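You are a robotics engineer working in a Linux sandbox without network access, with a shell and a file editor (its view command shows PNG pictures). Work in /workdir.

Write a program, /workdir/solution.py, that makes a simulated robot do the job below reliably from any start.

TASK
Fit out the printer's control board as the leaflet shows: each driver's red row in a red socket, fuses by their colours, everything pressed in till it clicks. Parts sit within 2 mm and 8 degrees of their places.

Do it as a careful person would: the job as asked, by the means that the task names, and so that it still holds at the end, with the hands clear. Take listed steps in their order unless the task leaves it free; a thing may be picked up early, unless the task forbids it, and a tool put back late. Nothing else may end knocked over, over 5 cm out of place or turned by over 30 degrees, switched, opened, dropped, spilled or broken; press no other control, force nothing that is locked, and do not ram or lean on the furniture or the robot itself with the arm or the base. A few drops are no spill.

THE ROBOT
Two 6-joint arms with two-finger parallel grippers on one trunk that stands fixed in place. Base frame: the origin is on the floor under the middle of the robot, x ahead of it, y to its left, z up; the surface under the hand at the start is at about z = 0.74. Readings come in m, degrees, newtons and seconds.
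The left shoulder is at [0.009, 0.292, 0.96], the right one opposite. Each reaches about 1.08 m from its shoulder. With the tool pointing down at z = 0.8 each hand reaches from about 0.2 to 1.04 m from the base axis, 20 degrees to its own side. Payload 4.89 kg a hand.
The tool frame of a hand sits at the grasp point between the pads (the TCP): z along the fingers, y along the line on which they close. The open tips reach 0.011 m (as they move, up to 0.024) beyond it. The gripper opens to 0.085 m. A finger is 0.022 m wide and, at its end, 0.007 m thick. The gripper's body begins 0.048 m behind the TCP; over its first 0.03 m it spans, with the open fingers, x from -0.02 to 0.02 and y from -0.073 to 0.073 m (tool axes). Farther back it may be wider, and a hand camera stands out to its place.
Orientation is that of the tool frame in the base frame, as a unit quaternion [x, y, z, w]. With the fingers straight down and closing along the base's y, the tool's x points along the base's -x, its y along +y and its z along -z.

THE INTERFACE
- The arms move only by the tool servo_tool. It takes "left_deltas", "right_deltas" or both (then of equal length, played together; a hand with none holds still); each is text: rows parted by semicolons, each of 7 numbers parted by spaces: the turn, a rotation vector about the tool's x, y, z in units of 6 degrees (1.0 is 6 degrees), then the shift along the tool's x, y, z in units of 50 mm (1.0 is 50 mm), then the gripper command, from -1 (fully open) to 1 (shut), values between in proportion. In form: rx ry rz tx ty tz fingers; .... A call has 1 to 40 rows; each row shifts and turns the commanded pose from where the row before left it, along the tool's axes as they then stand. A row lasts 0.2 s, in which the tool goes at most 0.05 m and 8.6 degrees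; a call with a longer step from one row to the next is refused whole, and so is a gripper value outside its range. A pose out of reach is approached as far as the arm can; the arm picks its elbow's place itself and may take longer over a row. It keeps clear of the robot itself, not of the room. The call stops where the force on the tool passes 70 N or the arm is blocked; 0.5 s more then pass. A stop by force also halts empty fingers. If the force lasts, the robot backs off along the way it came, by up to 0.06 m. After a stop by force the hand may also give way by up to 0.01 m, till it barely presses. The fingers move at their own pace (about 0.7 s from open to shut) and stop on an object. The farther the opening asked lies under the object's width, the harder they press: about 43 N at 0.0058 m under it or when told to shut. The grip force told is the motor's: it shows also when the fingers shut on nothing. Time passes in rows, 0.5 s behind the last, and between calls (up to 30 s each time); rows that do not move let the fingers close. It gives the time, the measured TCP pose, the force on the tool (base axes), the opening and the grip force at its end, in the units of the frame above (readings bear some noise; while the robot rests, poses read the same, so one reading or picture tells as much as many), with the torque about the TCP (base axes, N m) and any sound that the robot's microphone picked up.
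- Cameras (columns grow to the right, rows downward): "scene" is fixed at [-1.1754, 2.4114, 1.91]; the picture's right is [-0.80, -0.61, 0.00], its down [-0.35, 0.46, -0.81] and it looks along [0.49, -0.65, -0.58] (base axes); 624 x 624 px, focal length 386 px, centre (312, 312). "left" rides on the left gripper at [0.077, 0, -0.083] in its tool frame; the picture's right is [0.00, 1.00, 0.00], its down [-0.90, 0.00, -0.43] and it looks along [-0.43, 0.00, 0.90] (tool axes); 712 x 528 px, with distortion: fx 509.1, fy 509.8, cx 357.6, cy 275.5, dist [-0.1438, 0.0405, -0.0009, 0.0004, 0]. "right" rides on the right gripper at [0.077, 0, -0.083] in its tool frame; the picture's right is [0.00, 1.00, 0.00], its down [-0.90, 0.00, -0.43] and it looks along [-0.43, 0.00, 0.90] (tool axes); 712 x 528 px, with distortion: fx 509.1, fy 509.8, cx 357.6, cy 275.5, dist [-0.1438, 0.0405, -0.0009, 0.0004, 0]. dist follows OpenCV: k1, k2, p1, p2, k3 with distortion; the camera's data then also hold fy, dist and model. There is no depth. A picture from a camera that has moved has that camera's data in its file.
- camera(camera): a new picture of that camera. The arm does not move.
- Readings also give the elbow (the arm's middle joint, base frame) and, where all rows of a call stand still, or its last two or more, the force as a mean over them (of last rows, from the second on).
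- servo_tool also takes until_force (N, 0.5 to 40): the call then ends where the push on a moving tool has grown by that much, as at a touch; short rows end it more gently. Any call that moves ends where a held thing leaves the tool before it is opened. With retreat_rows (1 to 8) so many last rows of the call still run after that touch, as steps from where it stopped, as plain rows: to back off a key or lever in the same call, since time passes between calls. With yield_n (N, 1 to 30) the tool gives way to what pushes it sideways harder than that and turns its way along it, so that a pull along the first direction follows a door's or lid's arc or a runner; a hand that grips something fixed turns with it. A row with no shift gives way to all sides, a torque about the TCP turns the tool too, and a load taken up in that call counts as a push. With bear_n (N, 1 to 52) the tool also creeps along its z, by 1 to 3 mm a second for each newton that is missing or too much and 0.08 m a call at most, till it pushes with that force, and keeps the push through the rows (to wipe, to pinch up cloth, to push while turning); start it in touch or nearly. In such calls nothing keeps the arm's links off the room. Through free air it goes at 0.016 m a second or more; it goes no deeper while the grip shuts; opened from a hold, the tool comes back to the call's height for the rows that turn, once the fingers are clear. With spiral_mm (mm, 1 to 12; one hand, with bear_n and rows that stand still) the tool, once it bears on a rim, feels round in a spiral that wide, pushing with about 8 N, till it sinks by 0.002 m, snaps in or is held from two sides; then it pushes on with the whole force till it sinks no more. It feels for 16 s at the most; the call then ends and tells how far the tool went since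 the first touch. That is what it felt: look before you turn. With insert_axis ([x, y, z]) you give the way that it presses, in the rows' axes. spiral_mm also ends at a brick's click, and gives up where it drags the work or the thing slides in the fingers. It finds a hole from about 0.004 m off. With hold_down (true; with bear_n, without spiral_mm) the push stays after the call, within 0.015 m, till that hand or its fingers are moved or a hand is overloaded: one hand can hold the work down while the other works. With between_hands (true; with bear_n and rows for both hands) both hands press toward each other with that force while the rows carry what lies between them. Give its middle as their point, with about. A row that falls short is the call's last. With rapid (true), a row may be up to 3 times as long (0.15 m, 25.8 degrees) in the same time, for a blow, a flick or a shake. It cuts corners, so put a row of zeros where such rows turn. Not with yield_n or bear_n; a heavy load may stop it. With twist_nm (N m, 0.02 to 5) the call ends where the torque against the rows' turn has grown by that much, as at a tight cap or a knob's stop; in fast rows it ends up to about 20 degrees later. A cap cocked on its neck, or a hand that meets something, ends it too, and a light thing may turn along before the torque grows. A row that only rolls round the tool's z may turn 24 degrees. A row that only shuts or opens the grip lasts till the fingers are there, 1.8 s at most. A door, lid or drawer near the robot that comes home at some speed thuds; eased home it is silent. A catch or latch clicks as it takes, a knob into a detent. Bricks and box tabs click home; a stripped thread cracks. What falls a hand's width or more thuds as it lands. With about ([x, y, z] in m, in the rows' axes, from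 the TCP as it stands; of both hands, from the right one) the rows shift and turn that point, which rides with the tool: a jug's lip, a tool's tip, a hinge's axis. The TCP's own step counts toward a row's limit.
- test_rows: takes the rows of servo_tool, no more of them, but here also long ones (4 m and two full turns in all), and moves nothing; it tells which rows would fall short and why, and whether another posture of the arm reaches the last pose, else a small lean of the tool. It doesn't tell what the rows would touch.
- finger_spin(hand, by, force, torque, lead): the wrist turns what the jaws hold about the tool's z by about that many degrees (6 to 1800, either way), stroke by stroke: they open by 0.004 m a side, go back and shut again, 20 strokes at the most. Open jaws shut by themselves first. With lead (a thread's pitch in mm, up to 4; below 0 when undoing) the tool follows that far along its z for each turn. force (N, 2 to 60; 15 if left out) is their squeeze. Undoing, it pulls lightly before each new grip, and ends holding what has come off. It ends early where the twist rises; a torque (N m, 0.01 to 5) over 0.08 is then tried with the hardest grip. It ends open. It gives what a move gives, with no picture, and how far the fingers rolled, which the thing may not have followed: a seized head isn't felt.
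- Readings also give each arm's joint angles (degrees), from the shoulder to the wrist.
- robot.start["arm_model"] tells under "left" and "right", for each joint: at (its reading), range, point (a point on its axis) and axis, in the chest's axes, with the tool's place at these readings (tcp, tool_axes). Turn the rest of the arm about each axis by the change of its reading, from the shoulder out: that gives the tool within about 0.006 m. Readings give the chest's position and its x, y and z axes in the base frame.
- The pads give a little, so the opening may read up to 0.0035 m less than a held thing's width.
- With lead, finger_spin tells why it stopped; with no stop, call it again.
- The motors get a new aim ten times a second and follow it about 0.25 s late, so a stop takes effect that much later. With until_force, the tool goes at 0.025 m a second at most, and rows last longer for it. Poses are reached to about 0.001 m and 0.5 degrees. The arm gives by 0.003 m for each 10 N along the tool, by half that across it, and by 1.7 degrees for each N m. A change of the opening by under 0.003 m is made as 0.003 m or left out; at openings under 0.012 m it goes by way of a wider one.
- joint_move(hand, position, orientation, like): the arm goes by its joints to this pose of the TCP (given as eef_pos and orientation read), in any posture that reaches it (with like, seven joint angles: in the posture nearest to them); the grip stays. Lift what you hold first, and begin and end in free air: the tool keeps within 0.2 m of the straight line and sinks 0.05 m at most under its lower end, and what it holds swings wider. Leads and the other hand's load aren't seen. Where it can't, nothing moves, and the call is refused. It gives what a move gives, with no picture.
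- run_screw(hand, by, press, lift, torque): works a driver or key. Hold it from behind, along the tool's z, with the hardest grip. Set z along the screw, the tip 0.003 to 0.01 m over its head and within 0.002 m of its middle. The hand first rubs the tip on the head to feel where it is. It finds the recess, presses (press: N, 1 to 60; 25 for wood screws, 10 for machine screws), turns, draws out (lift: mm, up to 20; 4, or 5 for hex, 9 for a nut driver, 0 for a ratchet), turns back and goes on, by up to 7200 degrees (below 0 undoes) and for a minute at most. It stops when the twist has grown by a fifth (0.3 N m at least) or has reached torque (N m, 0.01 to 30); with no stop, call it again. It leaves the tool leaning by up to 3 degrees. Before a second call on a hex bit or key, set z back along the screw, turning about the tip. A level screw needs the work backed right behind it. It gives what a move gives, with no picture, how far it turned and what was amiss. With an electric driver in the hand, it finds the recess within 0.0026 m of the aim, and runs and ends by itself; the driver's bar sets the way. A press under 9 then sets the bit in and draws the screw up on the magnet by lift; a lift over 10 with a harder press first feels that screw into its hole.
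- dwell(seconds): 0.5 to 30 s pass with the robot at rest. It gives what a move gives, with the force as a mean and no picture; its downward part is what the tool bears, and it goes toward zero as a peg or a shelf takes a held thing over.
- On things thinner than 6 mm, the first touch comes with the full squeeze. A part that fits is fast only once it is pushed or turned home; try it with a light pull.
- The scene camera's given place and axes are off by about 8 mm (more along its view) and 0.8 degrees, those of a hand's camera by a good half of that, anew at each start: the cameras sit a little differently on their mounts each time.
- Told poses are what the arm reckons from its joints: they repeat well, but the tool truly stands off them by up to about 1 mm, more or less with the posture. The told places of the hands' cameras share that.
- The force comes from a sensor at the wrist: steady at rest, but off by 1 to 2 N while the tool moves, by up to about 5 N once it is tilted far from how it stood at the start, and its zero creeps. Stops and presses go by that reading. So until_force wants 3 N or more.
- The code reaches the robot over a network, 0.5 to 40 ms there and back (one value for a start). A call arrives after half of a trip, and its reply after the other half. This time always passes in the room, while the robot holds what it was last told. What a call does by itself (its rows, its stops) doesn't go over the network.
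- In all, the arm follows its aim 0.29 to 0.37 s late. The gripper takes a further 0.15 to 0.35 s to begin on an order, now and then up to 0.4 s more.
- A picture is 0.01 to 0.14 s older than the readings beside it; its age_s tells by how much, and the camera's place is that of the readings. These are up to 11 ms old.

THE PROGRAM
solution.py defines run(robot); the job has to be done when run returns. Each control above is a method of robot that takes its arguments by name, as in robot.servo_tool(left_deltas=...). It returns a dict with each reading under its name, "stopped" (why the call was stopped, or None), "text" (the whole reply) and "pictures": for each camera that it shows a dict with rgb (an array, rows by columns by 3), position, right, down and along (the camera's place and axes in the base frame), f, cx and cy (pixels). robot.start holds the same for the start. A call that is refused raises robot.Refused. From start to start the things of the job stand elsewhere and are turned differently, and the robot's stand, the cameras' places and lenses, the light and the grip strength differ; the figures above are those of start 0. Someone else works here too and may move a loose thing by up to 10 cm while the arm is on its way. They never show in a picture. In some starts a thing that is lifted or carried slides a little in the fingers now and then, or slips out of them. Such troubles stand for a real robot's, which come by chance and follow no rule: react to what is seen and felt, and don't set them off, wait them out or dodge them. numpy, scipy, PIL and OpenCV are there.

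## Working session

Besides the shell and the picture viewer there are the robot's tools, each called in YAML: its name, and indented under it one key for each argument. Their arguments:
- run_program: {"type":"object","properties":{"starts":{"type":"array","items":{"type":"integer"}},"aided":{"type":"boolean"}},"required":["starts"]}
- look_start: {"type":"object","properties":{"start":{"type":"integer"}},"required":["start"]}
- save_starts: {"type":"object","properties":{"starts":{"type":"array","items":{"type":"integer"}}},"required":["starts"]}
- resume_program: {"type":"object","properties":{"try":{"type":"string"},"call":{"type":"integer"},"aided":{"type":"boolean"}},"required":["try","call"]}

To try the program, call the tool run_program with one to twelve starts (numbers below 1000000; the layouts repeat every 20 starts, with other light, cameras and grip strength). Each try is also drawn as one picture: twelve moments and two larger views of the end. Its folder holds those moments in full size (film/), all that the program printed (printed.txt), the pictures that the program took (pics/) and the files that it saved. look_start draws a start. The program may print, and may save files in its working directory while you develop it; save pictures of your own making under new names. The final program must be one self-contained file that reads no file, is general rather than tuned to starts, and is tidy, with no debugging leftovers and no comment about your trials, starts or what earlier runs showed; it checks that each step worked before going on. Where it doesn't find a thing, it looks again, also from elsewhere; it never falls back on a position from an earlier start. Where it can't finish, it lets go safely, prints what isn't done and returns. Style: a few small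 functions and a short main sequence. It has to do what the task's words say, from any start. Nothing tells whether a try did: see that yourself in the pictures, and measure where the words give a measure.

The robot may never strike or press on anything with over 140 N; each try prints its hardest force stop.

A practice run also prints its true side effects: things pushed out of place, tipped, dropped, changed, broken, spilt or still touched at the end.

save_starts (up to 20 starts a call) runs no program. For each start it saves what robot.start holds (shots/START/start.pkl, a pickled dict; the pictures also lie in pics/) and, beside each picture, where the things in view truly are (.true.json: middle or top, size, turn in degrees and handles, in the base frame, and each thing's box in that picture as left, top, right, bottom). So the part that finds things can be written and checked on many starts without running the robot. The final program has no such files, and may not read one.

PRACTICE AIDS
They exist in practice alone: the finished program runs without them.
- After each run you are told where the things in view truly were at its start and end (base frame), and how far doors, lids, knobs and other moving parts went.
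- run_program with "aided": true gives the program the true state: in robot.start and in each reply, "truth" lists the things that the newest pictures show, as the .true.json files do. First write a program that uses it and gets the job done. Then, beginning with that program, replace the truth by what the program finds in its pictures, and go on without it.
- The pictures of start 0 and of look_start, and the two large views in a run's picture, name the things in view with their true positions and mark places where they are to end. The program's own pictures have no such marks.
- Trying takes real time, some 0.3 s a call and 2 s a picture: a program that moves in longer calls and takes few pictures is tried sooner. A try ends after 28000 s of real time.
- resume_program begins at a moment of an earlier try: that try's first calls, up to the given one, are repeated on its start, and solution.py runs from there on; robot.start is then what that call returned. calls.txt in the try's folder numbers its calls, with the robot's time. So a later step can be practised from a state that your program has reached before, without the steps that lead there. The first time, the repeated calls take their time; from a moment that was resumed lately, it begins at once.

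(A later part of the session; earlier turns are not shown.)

```bash
cd /workdir && cat src/60_plan.py
```

```text
# ---------------------------------------------------------------- planning

ROLLS = pose(), pose(rotation=turn(Z, 180))


@dataclass
class Carry:
    """One way to carry a part: the tool's pose in the part's frame, the width held, and where the part goes."""
    cost: float
    grip: np.ndarray = None
    width: float = 0.0
    goal: Thing = None
    play: float = 7 * MM

    @property
    def opening(self):
        return max(self.width + self.play, 13 * MM)


def both_ways(carry):
    return [replace(carry, grip=carry.grip @ roll) for roll in ROLLS]


def approach(tool):
    """The steepest way up along the pads."""
    return unit(Z - tool[:3, 1] * tool[2, 1])


def grips(thing, goal, seating):
    """The carries by the part's handles whose fingertips keep off what it rests on now and at the goal."""
    ups, found = [thing.pose[2, :3], goal.pose[2, :3]], []
    for rank, (closing, height, width, lowest) in enumerate(thing.shape.handles):
        if seating and lowest is None or np.abs(ups @ closing).max() > 0.45:
            continue
        centre, width = height * MM * Z, width * MM
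        floors = [(up, (thing.shape.corners @ up).min() + 1.2 * MM) for up in ups]
        floors += [(Z, (lowest + 2 * (not seating)) * MM)] if lowest else []
        tips = np.array(list(product((-0.011, 0.011), (-width / 2 - 0.011, width / 2 + 0.011), (0,))))
        for degrees in range(-24, 25, 3) if seating else range(-78, 79, 3):
            along = turn(closing, degrees) @ unit(closing * (closing @ ups[1]) - ups[1])
            tilt = angle(along, -ups[0])
            if tilt > 79:
                continue
            frame, tip = axes(along, np.cross(closing, along)), centre + 7 * MM * along
            for up, level in floors * 4:
                away = up - closing * (closing @ up)
                tip = tip + away / (away @ up) * max(level - ((tip + tips @ frame.T) @ up).min(), 0)
            x, _, z = (centre - tip) @ frame / MM
            on_pad = min(11 - abs(x), -z, 5)
            leaning = (tilt / 45) ** 2 + (degrees / (14 if seating else 45)) ** 2
            cost = 0.5 * rank + 3 * closing[2] + leaning + 0.4 * (5 - on_pad)
            if on_pad > 0.3:
                found += both_ways(Carry(cost, pose(tip - fingertip(width) * along, frame), width, goal))
    return found


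def pinches(thing, goal):
    """The carries that get a part out of a tight place by whatever of it the pads can squeeze."""
    part, up, found = thing.shape, thing.pose[2, :3], []
    closings = [*np.eye(3)[np.abs(up) < 0.65], *(heading(yaw) @ thing.pose[:3, :3] for yaw in range(0, 180, 15))]
    for closing, lean, aside, depth in product(closings, range(-60, 61, 20), range(-15, 16, 5), range(7, -9, -3)):
        along = turn(closing, lean) @ unit(closing * (closing @ up) - up)
        frame = axes(along, np.cross(closing, along))
        tip = part.middle + frame @ (aside, 0, depth) * MM
        points = (np.r_[part.corners, part.outline[0]] - tip) @ frame / MM
        bite = np.minimum(11 - np.abs(points[:, 0]), -points[:, 2])
        across = points[bite > 0, 1]
        low, high = across.min(initial=0), across.max(initial=0)
        touched = [points[(bite > 0.7) & (np.abs(points[:, 1] - side) < 0.4)][:, ::2] for side in (low, high)]
        if high - low > 4 and all(map(len, touched)):
            skew = cdist(*touched).min() / (high - low)
            cost = (lean / 30) ** 2 + (aside / 7) ** 2 + 0.3 * (7 - depth) + 10 * skew + 15 * (1 - np.abs(closing).max())
            grip = pose(tip + frame[:, 1] * (low + high) / 2 * MM - fingertip((high - low) * MM) * along, frame)
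            for play, more in ((7, 0), (3.5, 2)):
                found += both_ways(Carry(cost + more, grip, (high - low) * MM, goal, play * MM))
    return found


def hindrance(bench, tool, gap, scene):
    """A cost for having the hand there: infinite if it cannot be, 0 with plenty of room."""
    arm, hand = bench.arm, hand_at(tool, gap)
    if not (arm.reaches(tool) and arm.reaches(bench.raised(tool), 0)):
        return np.inf
    bulk = arm.bulk(tool)
    points = np.r_[hand.points, bulk]
    if (bench.table.clearance(points) < 0.7 * MM or hand.room(scene, MM) < 0.7 * MM
            or bench.board.clearance(bulk, 0.01) < 0.01):
        return np.inf
    tight = 1 - hand.at(shifted(tool, 4 * MM * Z)).room(scene, 5 * MM) / (5 * MM)
    on_plate = 1 - hand.room([Thing(RACK, shifted(bench.rack.pose, 2 * MM * Z))], 2 * MM) / (2 * MM) if bench.rack else 0
    failed = sum(distance(tool, T) < 0.03 and swivel(tool, T @ roll) < 25 for T, roll in product(bench.failures, ROLLS))
    return (6 * tight ** 2 + 6 * bench.table.cluttered(points) + 15 * on_plate + 2 * (not arm.reaches(tool, 15 * MM))
            + 100 * max(bench.lift(points, TABLE_Z), 0) + 5 * failed)


def best_carry(bench, thing, carries, scene, limit):
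    """The cheapest of the carries, with what hinders it at both ends, if that costs less than the limit."""
    best = Carry(limit)
    for carry in sorted(carries, key=lambda carry: carry.cost):
        for end in (thing, carry.goal):
            tool = end.pose @ carry.grip
            if carry.cost < best.cost:
                carry.cost += hindrance(bench, tool, carry.opening, scene)
            hands = (hand_at(shifted(tool, back * MM * approach(tool)), carry.opening) for back in (0, 5, 10, 20))
            if carry.cost < best.cost and any(hand.room([end, *scene], MM) < 0.7 * MM for hand in hands):
                carry.cost = np.inf
        best = min(best, carry, key=lambda carry: carry.cost)
    return best if best.goal else Carry(np.inf)


def find_station(bench, scene):
    """A pose on the table near its edge, with free room around, where the hand can come in nearly level."""
    table, options, best = bench.table, [], (np.inf, None)
    level = pose((-0.016, 0, 0.02), turn(Y, -77) @ DOWN)
    for side, yaw, depth in product(np.arange(*table.ends, 0.015), range(-30, 31, 10), (68, 60, 52)):
        station = table.pose @ pose((depth * MM, side, 0), turn(Z, yaw))
        room = min(thing.clearance(station[None, :3, 3], 0.07) for thing in scene)
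        if room > 0.025 and bench.arm.reaches(station @ level, 0.01):
            options.append((40 * (0.07 - room) + abs(yaw) / 30 + 5 * abs(side) + (68 - depth) / 10, station))
    for cost, station in sorted(options, key=lambda option: option[0]):
        if cost < best[0]:
            tools = [shifted(station @ level, slack * table.pose[:3, 0]) for slack in (0, 2 * MM)]
            cost += max(hindrance(bench, tool, 0.03, scene) for tool in tools)
            best = min(best, (cost, station), key=lambda option: option[0])
    if best[1] is None:
        raise Trouble("there is no free place near the table's edge")
    return best[1]


def seated(board, seat):
    """The seat's part in each way that it may sit on the board."""
    thing = Thing(seat.part, board.pose @ pose(np.array(seat.place) * MM))
    return [thing] if seat.part.keyed else [thing, thing.reversed]


def plan(bench, thing, seat, regrasp=5):
    """The next carry on the cheapest way to the seat, by way of up to two stops, and whether it is the last."""
    scene = bench.scene(thing)

    def onward(start, ends, best, ways=grips):
        for rest_of_way, end in sorted(ends, key=lambda pair: pair[0]):
            if rest_of_way < best.cost:
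                carry = best_carry(bench, start, ways(start, end, rest_of_way == 0), scene, best.cost - rest_of_way)
                best = min(best, replace(carry, cost=carry.cost + rest_of_way), key=lambda carry: carry.cost)
        return best

    ends = seats = [(0, goal) for goal in seated(bench.board, seat)]
    best = onward(thing, seats, Carry(np.inf))
    if best.cost > 2 * regrasp and thing.shape is not FAN_MOUNT:
        station = find_station(bench, scene)
        places = [station @ pose(rotation=turn(Z, yaw)) for yaw in range(0, 360, 90)]
        stops = [thing.at(place @ rest) for rest in thing.shape.rests for place in places]
        for _ in range(2):
            ends = [(onward(stop, ends, Carry(best.cost - regrasp)), stop) for stop in stops]
            ends = [(carry.cost + regrasp, stop) for carry, stop in ends if carry.goal]
            best = onward(thing, ends, best)
        foot = np.r_[thing.middle[:2], thing.corners[:, 2].min() - MM]
        if np.linalg.norm(station[:3, 3] - foot) > 0.03:
            anyhow = [(6 * regrasp, thing.at(place @ shifted(thing.pose, -foot))) for place in places]
            best = onward(thing, anyhow, best, lambda start, end, _: pinches(start, end))
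    if not best.goal:
        raise Trouble("there is no way to take hold of it")
    return best, any(best.goal is goal for _, goal in seats)
```

```bash
cd /workdir && cat src/40_arm.py src/50_bench.py
```

```text
# ---------------------------------------------------------------- the arm

class Arm:
    """One arm with its gripper and camera. held is the part in the fingers, in the tool's frame."""
    GIVE = 0.5 * MM
    BALL = unit([way for way in product((-1, 0, 1), repeat=3) if any(way)])
    OPEN_GRIPPER = Shape(hand_shape(42.5).boxes[:10])

    def __init__(self, robot, side):
        self.robot, self.side = robot, side
        self.mount, self.clicked, self.held = np.zeros(6), False, None
        self.read(robot.start)
        self.aim, self.opening = self.tool, self.gap
        picture = robot.start["pictures"][side]
        self.lens = inverse(self.tool) @ pose(picture["position"], axes(picture["along"], np.array(picture["right"])))
        model = robot.start["arm_model"][side]
        points, sideways = np.array(model["point"]), np.array(model["axis"][1])
        self.base = points[0] + robot.start["chest position"]
        self.upper, self.fore = (np.linalg.norm(np.cross(points[k] - points[j], sideways)) for j, k in ((1, 3), (3, 4)))
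        self.offset = (points[5] - points[0]) @ sideways
        self.hand = (model["tcp"] - points[5]) @ model["tool_axes"][2]
        self.wrist = (points[6] - points[5]) @ model["axis"][5] * -np.sign(self.offset)
        self.limits = np.array(model["range"])[[0, 1, 3, 4, 5, 6]]

    def read(self, reply):
        self.reply = reply
        self.clicked |= any(sound in str(reply.get("heard")) for sound in ("snap", "click"))
        self.tool = pose(reply[f"{self.side}_eef_pos"], Rotation.from_quat(reply[f"{self.side}_orientation"]).as_matrix())
        self.gap, self.force = reply[f"{self.side}_finger_gap"], np.array(reply[f"{self.side}_force"])

    def posture(self, T):
        """For a tool pose: joint angles (elbow up), the wrist's housings, the forearm's axis, and the reach to spare."""
        along = T[:3, 2]
        centre = T[:3, 3] - self.hand * along - self.base
        swing = bearing(centre) - np.degrees(np.arcsin(np.clip(self.offset / np.hypot(*centre[:2]), -1, 1)))
        ahead, sideways = heading(swing), heading(swing + 90)
        link = unit(np.cross(along, sideways))
        wrist = centre - self.wrist * link - self.offset * sideways
        length = np.linalg.norm(wrist)
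        cosine = (length ** 2 - self.upper ** 2 - self.fore ** 2) / (2 * self.upper * self.fore)
        elbow = np.arccos(np.clip(cosine, -1, 1))
        shoulder = (np.arctan2(wrist @ ahead, wrist[2])
                    - np.arctan2(self.fore * np.sin(elbow), self.upper + self.fore * np.cos(elbow)))
        joints = np.degrees([np.radians(swing), shoulder, elbow, shoulder + elbow + np.arctan2(link[2], link @ ahead),
                             np.arccos(along @ sideways), np.arctan2(-link @ T[:3, 1], -link @ T[:3, 0])])
        forearm = np.sin(shoulder + elbow) * ahead + np.cos(shoulder + elbow) * Z
        housings = [wrist + 0.04 * forearm, wrist - 0.08 * self.offset * sideways, wrist + self.offset * sideways, centre]
        axis = wrist - np.arange(0, 0.25, 0.015)[:, None] * forearm
        return joints, self.base + housings, self.base + axis, self.upper + self.fore - length

    def bulk(self, T):
        """Points on balls that enclose the forearm's end and the wrist."""
        return (self.posture(T)[1][:, None] + 0.05 * self.BALL).reshape(-1, 3)

    def reaches(self, T, spare=4 * MM):
        """Whether the arm can take the pose, and open its fingers there without meeting its own forearm."""
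        joints, _, forearm, left = self.posture(T)
        within = (joints > self.limits[:, 0] + (5, 5, -2, 5, 5, 3)) & (joints < self.limits[:, 1] - (5, 5, 15, 5, 5, 3))
        return (left > spare and within.all() and 22 < joints[4] < 158
                and Thing(self.OPEN_GRIPPER, T).clearance(forearm, 0.08) > 0.06 + spare)

    def between(self, A, B, step):
        """Poses after A up to B on a straight line, rolling the way that the last joint can."""
        rolls = [self.posture(T)[0][5] for T in (A, B)]
        count = int(max(distance(A, B) / step, swivel(A, B) / 7.5, abs(rolls[1] - rolls[0]) / 19)) + 1
        while True:
            poses = []
            for t in np.arange(1, count + 1) / count:
                along = unit((1 - t) * A[:3, 2] + t * B[:3, 2])
                T = pose((1 - t) * A[:3, 3] + t * B[:3, 3], axes(along, np.cross(along, [0.3, 0.5, 0.8])))
                roll = self.posture(T)[0][5] - (1 - t) * rolls[0] - t * rolls[1]
                poses.append(T @ pose(rotation=turn(Z, roll)))
            if max(map(swivel, [A] + poses, poses)) < 8.3:
                return poses
            count = int(count * 1.15) + 1

    def play(self, poses, **options):
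        """Lead the tool through closely spaced poses. Tells whether it got to the end."""
        while poses:
            rows, aim, poses = [], self.aim, self.between(self.aim, poses[0], 0.045) + poses[1:]
            for T in poses[:40]:
                T = shifted(T, (T - aim)[:3, 3].round(4) - (T - aim)[:3, 3])
                step, aim = inverse(aim) @ T, T
                rows.append([*Rotation.from_matrix(step[:3, :3]).as_rotvec(degrees=True) / 6, *step[:3, 3] / 0.05,
                             np.clip(1 - self.opening / 0.0425, -1, 1)])
            text = "; ".join(" ".join(f"{value:.5f}" for value in row) for row in rows)
            try:
                self.read(self.robot.servo_tool(**{f"{self.side}_deltas": text}, **options))
            except self.robot.Refused as refusal:
                raise Trouble(f"a move was refused: {refusal}")
            if "leant" in self.reply["text"]: print("LEANT", [l for l in self.reply["text"].splitlines() if "leant" in l])  # DBG
            self.aim = self.abreast(aim) if self.reply["stopped"] else aim
            if distance(self.aim, self.tool) > 2 * MM or swivel(self.aim, self.tool) > 1:
                self.aim = self.tool
            self.check_grip()
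            if self.reply["stopped"]:
                return False
            poses = poses[40:]
        return True

    def abreast(self, T):
        """The pose, at the tool's height."""
        return shifted(T, (self.tool - T)[2, 3] * Z)

    def check_grip(self):
        if self.held and (self.gap < 2 * MM or "left the tool" in str(self.reply["stopped"])):
            self.held = None
            raise Trouble("it is not in the fingers")

    def move(self, target, step=0.03, **options):
        return self.play(self.between(self.aim, target, step), **options)

    def bear(self, force, aside=np.zeros(3)):
        """Push straight down with that force and shift sideways. The aim stays below the tool by the arm's give."""
        aim = shifted(self.aim, aside * (1, 1, 0))
        self.play([aim] * 4, bear_n=force, insert_axis=[-float(value) for value in aim[2, :3]])
        self.aim = shifted(self.abreast(aim), -self.GIVE * force * Z)

    def jaws(self, opening):
        self.opening = opening
        self.play([self.aim])
        self.wait()

    def wait(self, seconds=0.5):
        self.read(self.robot.dwell(seconds=seconds))
        self.check_grip()

    def look(self):
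        self.wait()
        picture = self.robot.camera(camera=self.side)["pictures"][self.side]
        return View(picture, self.tool, self.lens, self.mount, self.gap)


# ---------------------------------------------------------------- the bench

DOWN = axes(-Z, -X)


def righted(T, most=30):
    """The pose with the tool tilted by no more than that many degrees."""
    excess = angle(T[:3, 2], -Z) - most
    return pose(T[:3, 3], turn(np.cross(Z, T[:3, 2]), excess) @ T[:3, :3]) if excess > 0 else T


class Bench:
    """The working arm, the seats that are still empty, and what is known of the table and the things on it."""

    def __init__(self, arm, board, seats):
        self.arm, self.board, self.seats = arm, board, seats
        self.table = self.rack = self.way_back = self.watched = None
        self.loose, self.hints, self.failures = [], [], []

    def scene(self, without=None):
        return [thing for thing in (self.board, self.rack, *self.loose) if thing and thing is not without]

    def lift(self, points, floor):
        """How far the points must rise to clear that height and the leaflet. Beyond the table's edge they may be lower."""
        if not self.table:
            return floor - points[:, 2].min()
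        floor = floor - 4 * np.maximum(self.table.overhang(points) - 0.01, 0)
        return np.maximum(floor - points[:, 2], self.table.under_leaflet(points) + 0.01).max()

    def raised(self, T):
        """The pose at travelling height. An empty hand passes over everything, a part just clear of what is below."""
        arm = self.arm
        if not arm.held:
            return shifted(T, max(self.lift(np.r_[hand_at(T, 0.03).corners, arm.bulk(T)], SAFE_Z), 0) * Z)
        hand, part = apply(T, hand_at(T, arm.gap).shape.cloud), apply(T @ arm.held.pose, arm.held.shape.cloud)
        points = np.r_[hand, part, arm.bulk(T)]
        return shifted(T, self.lift(points, self.table.relief(*self.scene())[self.table.cell(points)] + 0.01) * Z)

    def route(self, *stops):
        """Poses by way of the stops, each high enough for its neighbours too."""
        stops, step = [self.raised(T) for T in stops], 0.015 if self.arm.held else 0.028
        path = stops[:1] + [self.raised(T) for A, B in zip(stops, stops[1:]) for T in self.arm.between(A, B, step)]
        heights = maximum_filter1d([T[2, 3] for T in path], 3)
        return [shifted(T, (z - T[2, 3]) * Z) for T, z in zip(path, heights)] + stops[-1:]

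    def routes(self, start, end):
        """Ways between two poses, best first. A tilted hand is righted on the spot, and parts go round the board."""
        arm, A, B = self.arm, righted(start), righted(end)
        found, way = [self.route(start, A, B, end)], arm.between(A, B, 0.01)
        for corner in apply(self.board.pose, np.array(list(product((-0.15, 0.15), (-0.105, 0.105), (0,))))):
            if arm.held and -self.table.overhang(corner[None])[0] > 0.05:
                before, after = (np.linalg.norm(corner - T[:3, 3]) for T in (A, B))
                via = pose(corner, way[int(len(way) * before / (before + after))][:3, :3])
                found.append(self.route(start, A, via, B, end))
        yield from sorted(found, key=lambda path: sum((T[2, 3] - TABLE_Z) ** 2 for T in path))
        yield self.route(start, end)
        ahead = bearing((start + end)[:3, 3] / 2 - arm.base)
        yield self.route(start, pose([*(arm.base + 0.7 * heading(ahead))[:2], SAFE_Z + 0.04], turn(Z, ahead) @ DOWN), end)

    def travel(self, T):
        """Go up, and across to above the pose."""
        arm = self.arm
        for path in self.routes(arm.aim, T):
            if all(arm.reaches(P, 0) for P in path):
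                break
        path = [P for A, B in zip([arm.aim] + path, path) for P in arm.between(A, B, 0.02 if arm.held else 0.03)]
        if not arm.play(path):
            raise Trouble(f"the way was blocked: {arm.reply['stopped']}")

    def look_from(self, target, options):
        """A view from the cheapest of the (cost, pose) options that the hand can take, if possible a clear one."""
        arm, around = self.arm, target + 0.012 * np.array([X, -X, Y, -Y])

        def hidden(T):
            eye = apply(T, arm.lens[:3, 3])
            return target[2] < TABLE_Z + 0.03 and self.board.cast(eye, unit(around - eye))[1].any()

        for _, T in sorted(options, key=lambda option: option[0] + 100 * hidden(option[1])):
            if arm.reaches(T, 0.01) and self.lift(np.r_[hand_at(T, 0.085).corners, arm.bulk(T)], TABLE_Z) < -0.01:
                arm.opening = 0.085
                self.travel(T)
                return arm.look()
        raise Trouble("there is no view of the place")

    def look_at(self, target, away, earlier=(), lengthwise=np.zeros(3)):
        """A view of the target from about that far away: from above, or else unlike the earlier views."""
        arm, options = self.arm, []
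        for yaw, pitch in product(range(0, 360, 15), range(-20, 51, 10)):
            R = turn(Z, yaw) @ turn(Y, pitch) @ DOWN
            line = R @ arm.lens[:3, :3] @ unit([0, -0.1, 1])
            T = pose(target - away * line - R @ arm.lens[:3, 3], R)
            T = shifted(T, line * distance(T, self.raised(T)) / line[2])
            news = [2 * min(angle(line, target - view.camera[:3, 3]), 35) + 0.4 * min(swivel(T, view.tool), 90)
                    for view in earlier]
            crosswise = 30 * abs(heading(yaw) @ lengthwise)
            options.append((angle(line, -Z) + 0.15 * swivel(T, arm.aim) + crosswise - min(news, default=0), T))
        return self.look_from(target, options)

    def look_beside(self, view, target, sides):
        """A view from beside that one. The hand does not turn between them, so the arm errs alike."""
        places = view.tool[:3, 3] + view.range(target) * np.array([*sides, 0.3 * Y, -0.3 * Y]) @ view.camera[:3, :3].T
        return self.look_from(target, [(rank, pose(place, self.arm.aim[:3, :3])) for rank, place in enumerate(places)])

    def look_twice(self, target, away):
        view = self.look_at(target, away)
        return [view, self.look_beside(view, target, (0.45 * X, -0.45 * X))]


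def choose_arm(robot, seats):
    """Look for the board with both hands. The nearer arm is to work, and the other makes room."""
    arms = [Arm(robot, side) for side in ("left", "right")]
    ahead = (arms[0].tool + arms[1].tool)[:3, 3] / 2 + 0.28 * X
    for aside, arm in product((0, -0.3, 0.3), arms):
        place = arm.aim[:3, 3]
        arm.move(pose(place, turn(Z, bearing(ahead + aside * Y - place)) @ turn(Y, -20) @ DOWN))
        if board := find_board(arm.look(), BOARD):
            worker, idle = sorted(arms, key=lambda arm: np.linalg.norm(arm.base - board.middle))
            outward = 25 * np.sign(idle.base[1])
            idle.move(pose(idle.base + 0.45 * heading(outward) + 0.16 * Z, turn(Z, outward) @ DOWN))
            return Bench(worker, board, seats)
    raise Trouble("the board is not to be seen")


def calibrate(bench):
    """Correct the camera's mount so that four views from different sides agree about the board."""
    tried, sightings = [], []
    while len(sightings) < 4:
        if len(tried) == 12:
            raise Trouble("the board does not show clearly")
        tried.append(bench.look_at(bench.board.pose[:3, 3], 0.25, tried))
        if board := find_board(tried[-1], bench.board.shape):
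            sightings = [(view, seen) for view, seen in sightings if distance(seen.pose, board.pose) < 0.025]
            sightings.append((tried[-1], board))
            bench.board = board
    bench.board = agree(sightings)


def survey(bench, aside=0.0, deeper=0.0):
    """Map the table, and find the rack and the loose parts."""
    places = [(0.1, side) for side in (0.27, 0, -0.27)] + [(0.31 + deeper, side) for side in (-0.27, 0, 0.27)]
    views = [bench.look_at(apply(bench.table.pose, np.array([depth, side + aside, 0])), 0.33) for depth, side in places]
    table = bench.table = Table(views, bench.board)
    scene = [bench.board, table.leaflet]
    bench.loose, bench.hints = find_parts(views, table, scene, [seat.part for seat in bench.seats])
    table.map_clutter(views, scene + bench.loose)
    bench.rack = find_rack(views, table, scene + bench.loose)
    keep("scene", *bench.scene(), table={k: v for k, v in vars(table).items() if k not in ('leaflet', 'cells')})  # DBG


def find_table(bench):
    """Look along the robot's side of the board for the table's front edge."""
    centre = np.r_[bench.board.middle[:2], TABLE_Z]
    ahead, left = heading(bearing(centre)), heading(bearing(centre) + 90)
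    views = [bench.look_at(centre - 0.2 * ahead + side * left, 0.36) for side in (0.15, -0.15)]
    bench.table = Table(views, bench.board)


def locate_board(bench):
    """Find the board anew: it may have been moved."""
    for away, aside in ((0.3, 0), (0.42, 0), (0.42, 0.15), (0.42, -0.15)):
        view = bench.look_at(bench.board.middle + aside * bench.table.pose[:3, 1], away)
        if board := find_board(view, bench.board.shape):
            bench.board = board
            break
    refit_board(bench, bench.look_twice(bench.board.pose[:3, 3], 0.25))


def refit_board(bench, views):
    """Fit the board to the views. The arm errs a little in each, so each is then shifted to agree with that board."""
    board = fit(views, levelled(bench.board), (0.05, 0.05, 2, 3, 3, 0.3))
    note("refit", (board.middle - bench.board.middle) * 1e3, edge_support(views, board))  # DBG
    for view in views:
        seen = fit([view], board, (0.1, 0.1, 0.3, 1.5, 1.5, 0.7), reaches=(5, 3, 2))
        view.told = board.pose @ inverse(seen.pose) @ view.told
    note("aligned", edge_support(views, board))  # DBG
    if edge_support(views, board) < 0.38:
        raise Trouble("the board is not where it was")
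    bench.board = board


def view_board(bench):
    """Three views of the whole board, to which it is fitted."""
    centre = bench.board.pose[:3, 3]
    first = bench.look_at(centre, 0.23, lengthwise=bench.board.pose[:3, 0])
    views = [first] + [bench.look_beside(first, centre, (side * X, side * Y)) for side in (0.31, -0.31)]
    refit_board(bench, views)
    return views


def watch_board(bench, views):
    """Keep these views of the board as it is now, to tell later what has fallen on it."""
    bench.watched = bench.board, views
    keep("watch", bench.board, ns=[v.n for v in views])  # DBG


def find_strays(bench, part):
    """Add the parts of that kind that have come to lie on the board since it was last watched."""
    earlier_board, earlier = bench.watched
    views = [bench.look_from(bench.board.pose[:3, 3], [(0, view.tool)]) for view in earlier]
    refit_board(bench, views)
    board = bench.board
    for view, then in zip(views, earlier):
        view.changed = changes(view, board, then, earlier_board)
    keep("strays", board, ns=[v.n for v in views], earlier=[v.n for v in earlier])  # DBG
    eye = views[0].camera[:3, 3]
    for spot in spots(views[0], part, board.pose[2, 3] + 0.012):
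        jutting = part is FAN_MOUNT and board.clearance(spot[None] - 0.02 * Z, 1) < part.radius / 2
        if jutting or board.cast(eye, unit([spot - eye]))[1].any():
            _, thing = askew(views, part, spot, [board])
            note("stray", spot * 1e3, _, thing and show(thing))  # DBG
            if thing and apart(thing.middle, bench.loose):
                bench.loose.insert(0, thing)
```

```bash
cd /workdir && cat src/70_act.py src/90_main.py
```

```text
# ---------------------------------------------------------------- handling

def inspect(bench, thing):
    """The loose part on the table as two close views show it, or None."""
    views, part = bench.look_twice(thing.middle, 0.2), thing.shape
    bench.loose = [other for other in bench.loose if other is not thing]
    scene = [bench.board, *bench.loose]
    near = [spot for spot in spots(views[0], part, thing.middle[2]) if np.linalg.norm(spot - thing.middle) < 0.04]
    spot = min(near, key=lambda spot: np.linalg.norm(spot - thing.middle), default=thing.middle)
    score, seen = settle(views, resting(views[0], part, spot, scene), (0.3, 0.3, 15, 4, 4, 1.5), scene, (5, 3, 2))
    if seen:
        note("raw", score, show(seen))  # DBG
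        lying = seen.at(shifted(seen.pose, (TABLE_Z - seen.corners[:, 2].min()) * Z))
        seen = lying if lying.room(bench.loose, MM) else seen
    if near and score < 0.7:
        score, seen = max((score + 0.1, seen), askew(views, part, spot, scene), key=lambda pair: pair[0])
    note("inspect", score, seen and show(seen), seen and (seen.middle - thing.middle) * 1e3); keep("inspect", seen, score=score)  # DBG
    if seen:
        bench.loose.insert(0, seen)
    else:
        bench.failures.append(pose(thing.middle))
    return seen


def lower(arm, target, force=4, way=Z):
    """Go down to the target, at last slowly and along that way, till something is touched. Tells the height left."""
    far, near = (shifted(target, min(gap * MM, (arm.aim - target)[2, 3]) * way) for gap in (20, 8))
    path = arm.between(arm.aim, far, 5 * MM) + arm.between(far, near, 5 * MM) + arm.between(near, target, MM)
    arm.play(path, until_force=force)
    note("lower", (arm.tool - target)[:3, 3] * 1e3, arm.force, arm.reply["stopped"] and arm.reply["stopped"][:80])  # DBG
    return (arm.tool - target)[2, 3]


def rise(bench):
    """Go straight up to the travelling height, slowly at first."""
    arm = bench.arm
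    clear = shifted(arm.aim, 0.012 * Z)
    arm.play(arm.between(arm.aim, clear, 4 * MM) + arm.between(clear, bench.raised(clear), 0.015))


def take(bench, thing, carry):
    """Close the fingers on the part and lift it. For a thin one they first go down till they touch the table."""
    arm, tool = bench.arm, thing.pose @ carry.grip
    arm.opening = carry.opening
    bench.travel(shifted(tool, 0.02 * approach(tool)))
    bench.failures.append(tool)
    idle, deeper = arm.force, 3.5 * MM * (thing.corners[:, 2].max() < TABLE_Z + 7 * MM)
    if lower(arm, shifted(tool, -deeper * approach(tool)), way=approach(tool)) > 3.5 * MM + deeper:
        raise Trouble("the fingers met something above it")
    arm.jaws(0)
    note("closed", arm.gap * 1e3, carry.width * 1e3, arm.force, (arm.tool - tool)[:3, 3] * 1e3, arm.reply[arm.side + '_finger_force'])  # DBG
    if arm.gap > carry.width + 2.5 * MM:
        let_go(bench, carry.opening)
        raise Trouble("what the fingers hold is too wide")
    bench.loose.remove(thing)
    miss = (inverse(arm.tool) @ tool)[:3, 3] * (1, 0, 1)
    arm.held, bench.way_back = thing.at(shifted(inverse(carry.grip), miss)), replace(carry, goal=thing)
    arm.check_grip()
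    start = arm.aim
    arm.move(shifted(start, 6 * MM * Z), 3 * MM)
    note("load", idle - arm.force)  # DBG
    if (idle - arm.force)[2] > 4:
        arm.move(start, 3 * MM)
        let_go(bench, carry.opening)
        raise Trouble("it does not come free")
    rise(bench)
    bench.failures.pop()


def let_go(bench, opening):
    bench.arm.held = None
    bench.arm.jaws(opening)
    rise(bench)


def set_down(bench, carry, leeway=12 * MM):
    """Put the held part down at the carry's goal, if it gets within the leeway of it."""
    tool = carry.goal.pose @ inverse(bench.arm.held.pose)
    bench.travel(tool)
    if lower(bench.arm, shifted(tool, -3 * MM * Z)) > leeway:
        raise Trouble("something is in the way on the table")
    let_go(bench, carry.opening)
    bench.loose.insert(0, carry.goal)


def slid(view, held, scene, frame):
    """The held part, moved if the picture clearly shows that it has slid or pivoted between the pads."""
    def score(thing):
        return likeness([view], thing, scene) + 0.1 * (thing is held) - swivel(thing.pose, held.pose) / 50

    guesses = [held.at(nudged(held.pose, np.r_[np.radians(pivot) * frame[:, 1], shift * MM * frame[:, 0]], held.middle))
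               for pivot in range(-20, 21, 5) for shift in np.arange(-6, 6.1, 1.5)]
    guesses.sort(key=lambda guess: swivel(guess.pose, held.pose) * 5 - colour_support([view], guess, scene))
    guesses = [held.at(shifted(held.pose, side * MM * frame[:, 1])) for side in (-1, 0, 1)] + guesses[:12]
    fits = [fit([view], guess, (0.2, 0.3, 0.3, 1.5, 0.6, 0.1), scene, (5, 3, 2), frame) for guess in guesses]
    return max([held] + fits, key=score)


def sight(bench, carry):
    """Correct the held part's pose in the fingers, and the board's pose, from a new picture.

    One picture tells little about the part's distance, so that stays as it was.
    """
    view, board = bench.arm.look(), levelled(bench.board)
    gripped = bench.arm.held.at(view.tool @ bench.arm.held.pose)
    line = axes(gripped.middle - view.camera[:3, 3], view.tool[:3, 0])
    held = fit([view], gripped, (0.2, 0.2, 0.3, 0.5, 0.3, 0.1), [board], frame=line)
    if edge_support([view], held, [board]) < 0.55:
        before = held  # DBG
        held = slid(view, held, [board], line)
        if held is not before: note("has slid", (held.middle - gripped.middle) @ line * 1e3, swivel(held.pose, gripped.pose), np.array([(edge_support([view], t, [board]), likeness([view], t, [board])) for t in (before, held)]).ravel())  # DBG
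    board = fit([view], board, (0.1, 0.1, 0.5, 1.5, 1.5, 0.7), [held])
    note("sight held", (held.middle - gripped.middle) @ view.tool[:3, :3] * 1e3, Rotation.from_matrix(held.pose[:3, :3] @ gripped.pose[:3, :3].T).as_rotvec(degrees=True) @ view.tool[:3, :3], edge_support([view], held, [board]), "board", (board.middle - bench.board.middle) * 1e3, round(board.pose[2, 3] * 1e3, 1), bearing(board.pose[:3, 0]) - bearing(bench.board.pose[:3, 0]), edge_support([view], board, [held])); keep("sight", held, board, gripped)  # DBG
    if edge_support([view], board, [held]) < 0.3:
        raise Trouble("the board is not where it was")
    bench.arm.held, bench.board = held.at(inverse(view.tool) @ held.pose), board
    if edge_support([view], held, [board]) < 0.22 or swivel(bench.arm.held.pose, inverse(carry.grip)) > 12:
        raise Trouble("it has shifted in the fingers")
    if held.shape.keyed and likeness([view], held.reversed, [board]) > likeness([view], held, [board]) + 0.02:
        raise Trouble("it is the wrong way round")


def steer(arm, target, tolerance):
    """Hop till the held part stands right over its place: the arm ignores steps under a millimetre."""
    aim, corners = target, arm.held.corners
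    for _ in range(6):
        arm.play(arm.between(arm.aim, shifted(aim, 3 * MM * Z), 4 * MM) + [aim])
        error = np.linalg.norm((apply(target, corners) - apply(arm.tool, corners))[:, :2], axis=1).max()
        note("steer", error * 1e3, step_to(target, arm.tool, target[:3, 3]) * [57.3, 57.3, 57.3, 1e3, 1e3, 1e3])  # DBG
        if error < tolerance:
            break
        aim = nudged(arm.aim, 0.7 * step_to(target, arm.tool, target[:3, 3]), target[:3, 3])


def feel(arm, above, tolerance):
    """Bring the held part straight down from that pose till it touches."""
    steer(arm, above, tolerance)
    lower(arm, shifted(arm.aim, -12 * MM * Z), 5)


def correct_distance(arm, height):
    """The held part stands on a rim that it seemed to be this high above: correct that along the line of sight."""
    line = arm.held.middle - arm.lens[:3, 3]
    if abs(height) < 4.5 * MM:
        arm.held = arm.held.at(shifted(arm.held.pose, -height * line / (line @ arm.tool[2, :3])))


def press(arm, mouth=np.inf):
    """Push down ever harder till it clicks, slips aside, or won't get below the mouth's height. Tells if it clicked.

    The bending arm would push sideways too, so it gives way to that.
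    """
    start, idle = arm.tool, arm.force
    for force in (8, 16, 24, 32, 40, 46, 52, 52):
        arm.bear(force, (arm.force - idle) * 0.25 * MM)
        note("press", force, arm.tool[:3, 3] * 1e3, arm.force, arm.reply.get("heard"), (arm.aim - arm.tool)[:2, 3] * 1e3, (arm.tool[2, 3] - mouth) * 1e3 - 1)  # DBG
        if arm.clicked or np.linalg.norm((arm.tool - start)[:2, 3]) > 3 * MM or force >= 24 and arm.tool[2, 3] > mouth:
            break
    if arm.clicked:
        arm.bear(max(force, 16))
    arm.bear(2, (arm.tool - arm.aim)[:3, 3])
    return arm.clicked


def press_on_top(bench, thing):
    """Press a part that sticks in its socket with the shut fingers, till it clicks."""
    arm, top = bench.arm, apply(thing.pose, thing.shape.high[:, 2].max() * Z)
    frames = [turn(Z, yaw) @ turn(Y, -lean) @ DOWN for lean in (0, 8, 16, 24) for yaw in range(0, 360, 15)]
    tool = min((pose(top - fingertip(0) * frame[:, 2], frame) for frame in frames),
               key=lambda tool: angle(tool[:3, 2], -Z) + hindrance(bench, shifted(tool, 2 * MM * Z), 0, [bench.board]))
    arm.jaws(0)
    bench.travel(tool)
    bench.failures.append(pose(thing.middle))
    arm.clicked = False
    lower(arm, shifted(tool, -3 * MM * Z))
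    if not press(arm):
        raise Trouble("it does not click")
    rise(bench)


def insert(bench, seat, carry):
    """Lead the held part into its seat and press it till it clicks. Gives the part.

    A touch on the rim first tells how far down the part hangs. One that sticks is left there, not pulled out.
    """
    arm, home = bench.arm, inverse(bench.board.pose) @ carry.goal.pose

    def over(height, aside=(0, 0, 0)):
        shift = bench.board.pose[:3, :3] @ (aside + (seat.depth + height) * Z) * MM
        return shifted(bench.board.pose @ home, shift) @ inverse(arm.held.pose)

    def height():
        return (arm.tool - over(0))[2, 3]

    def state(tag):  # DBG
        d = inverse(bench.board.pose @ home) @ arm.tool @ arm.held.pose  # DBG
        tr = [t for t in arm.reply.get('truth', []) if np.linalg.norm(np.array(t['centre']) - apply(bench.board.pose @ home, seat.part.middle)) < 0.015 and 'unit' not in t['name']]  # DBG
        note(tag, (d[:3, 3] * 1e3 - seat.depth * Z) * (np.sign(home[0, 0]), np.sign(home[0, 0]), 1), Rotation.from_matrix(d[:3, :3]).as_rotvec(degrees=True), arm.force, round(arm.gap * 1e3, 1), arm.reply.get('heard'), [(t['centre'], t['yaw'], t['tilt']) for t in tr])  # DBG
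    bench.travel(over(0))
    sight(bench, carry)
    lower(arm, over(9))
    for attempt, aside in enumerate((0 * X, 0 * X, 0.8 * X, -0.8 * X, 0.8 * Y, -0.8 * Y)):
        sight(bench, carry)
        feel(arm, over(3.5, seat.rim), 0.9 * MM)
        state("rim")  # DBG
        correct_distance(arm, max(height(), 0) if attempt else height())
        arm.move(over(9), 4 * MM)
        sight(bench, carry)
        arm.clicked, mouth = False, over(-1)[2, 3]
        feel(arm, over(3.5, aside), 0.45 * MM)
        state("touch")  # DBG
        if height() > MM:
            correct_distance(arm, height())
        elif press(arm, mouth) or arm.tool[2, 3] < mouth:
            state("pressed")  # DBG
            thing = arm.held.at(arm.tool @ arm.held.pose)
            let_go(bench, carry.opening)
            if not arm.clicked:
                raise Trouble("it sticks in its socket")
            return thing
        arm.move(over(9), 4 * MM)
    raise Trouble("it does not go in")


def with_part(board, thing):
    """The board with a seated part as a piece of it."""
    ranges = apply(inverse(board.pose) @ thing.pose, np.stack([thing.shape.low, thing.shape.high], 1)) / MM
    return Thing(Shape(board.shape.boxes + [(box[0], *new.T) for box, new in zip(thing.shape.boxes, ranges)]), board.pose)


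# ---------------------------------------------------------------- the job

def empty_hand(bench):
    """Lift the hand, and put what it holds back where it was taken from."""
    rise(bench)
    if bench.arm.held:
        set_down(bench, bench.way_back, np.inf)


def take_stock(bench, part, mishaps):
    """Look everything over again, each time from a little elsewhere."""
    empty_hand(bench)
    locate_board(bench)
    survey(bench, 0.06 * (mishaps % 3 - 1), 0.06 * (mishaps > 1))
    if bench.watched and np.abs(bench.watched[0].corners - bench.board.corners).max() < 0.015:
        find_strays(bench, part)
    else:
        bench.watched = None


def troubles(bench, thing):
    return sum(np.linalg.norm(T[:3, 3] - thing.middle) < 0.03 for T in bench.failures)


def next_thing(bench, part):
    """A loose part of that kind: one that has fallen on the board, else an easy one that lies in the way.

    Where more are seen than there can be, those that have given trouble are doubted.
    """
    def fallen(thing):
        return thing.middle[2] > bench.board.pose[2, 3]

    def rank(thing):
        depth = apply(inverse(bench.table.pose), thing.middle)[0]
        return troubles(bench, thing) - fallen(thing) * (1.5 if too_many else 100), max(depth, 0.08)

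    things = [thing for thing in bench.loose if thing.shape is part]
    too_many = len(things) > sum(seat.part is part for seat in bench.seats)
    things.sort(key=rank)
    hints = [hint for hint in bench.hints if hint.shape is part and not troubles(bench, hint)]
    for thing in things[:1] + (hints[:4] if all(troubles(bench, thing) for thing in things) else []):
        if seen := thing if fallen(thing) else inspect(bench, thing):
            return seen
    raise Trouble("it is not to be seen")


def nearest_way(bench, seat, thing):
    return min(seated(bench.board, seat), key=lambda goal: swivel(goal.pose, thing.pose))


def advance(bench, seat):
    """Take a part one step nearer to the seat. Gives the part once it is home."""
    thing = next_thing(bench, seat.part)
    offset = inverse(nearest_way(bench, seat, thing).pose) @ thing.pose
    in_socket = (np.hypot(*offset[:2, 3]) < 1.6 * MM and offset[2, 3] < (seat.depth + 1) * MM
                 and swivel(offset, pose()) < 9)
    note('offset', offset[:3, 3] * 1e3, swivel(offset, pose())) if thing.middle[2] > 0.78 else 0  # DBG
    if in_socket and troubles(bench, thing) < 2:
        press_on_top(bench, thing)
    elif not in_socket or offset[2, 3] > 0.7 * MM:
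        carry, last = plan(bench, thing, seat)
        note('plan', carry.cost, carry.width * 1e3, angle((thing.pose @ carry.grip)[:3, 2], -Z), angle((carry.goal.pose @ carry.grip)[:3, 2], -Z), show(carry.goal))  # DBG
        take(bench, thing, carry)
        return insert(bench, seat, carry) if last else set_down(bench, carry)
    bench.loose.remove(thing)
    return thing


def confirm(bench, seat, thing):
    """Count the clicked part as a piece of the board from now on, unless new pictures show its seat empty."""
    bare, thing = bench.board, nearest_way(bench, seat, thing)
    bench.board = with_part(bare, thing)
    try:
        views = view_board(bench)
    except Trouble:
        bench.watched = None
        return
    thing, bare = thing.at(bench.board.pose @ inverse(bare.pose) @ thing.pose), bare.at(bench.board.pose)
    seen = fit(views, thing, (1, 1, 1, 0.5, 0.5, 2), [bare], (4, 3, 2))
    note("confirm", likeness(views, seen, [bare]), (seen.middle - thing.middle) @ bench.board.pose[:3, :3] * 1e3)  # DBG
    if likeness(views, seen, [bare]) < 0.33:
        bench.board = bare
        raise Trouble("it is not in its seat")
    watch_board(bench, views)


def fit_part(bench, seat):
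    """Bring a part to the seat, step by step, and take stock anew after each mishap."""
    mishaps, stale, bench.failures = 0, False, []
    for _ in range(30):
        try:
            if stale:
                take_stock(bench, seat.part, mishaps)
                stale = False
            checkpoint(bench, seat)  # DBG
            if not bench.watched:
                watch_board(bench, view_board(bench))
            if thing := advance(bench, seat):
                return confirm(bench, seat, thing)
        except Trouble as trouble:
            print(f"{seat.part.name}: {trouble}")
            mishaps, stale = mishaps + 1, True
            if mishaps == 9:
                break
    raise Trouble(f"the {seat.part.name} could not be fitted")


def insist(step, *arguments):
    """Do a step, in up to three attempts."""
    for _ in range(2):
        with suppress(Trouble):
            return step(*arguments)
    return step(*arguments)


def fit_all(bench):
    """Fill the seats in their order. However that ends, the hand ends empty and clear."""
    try:
        while bench.seats:
            fit_part(bench, bench.seats[0])
            bench.seats.pop(0)
    finally:
        insist(empty_hand, bench)


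def run(robot):
    seats = list(SEATS)
    try:
        bench = choose_arm(robot, seats)
        for step in (find_table, calibrate, survey):
            insist(step, bench)
        fit_all(bench)
        print("All parts have clicked into their seats.")
    except Exception as trouble:
        print(f"Stopped: {trouble}. Not fitted: {', '.join(seat.part.name for seat in seats)}.")
```

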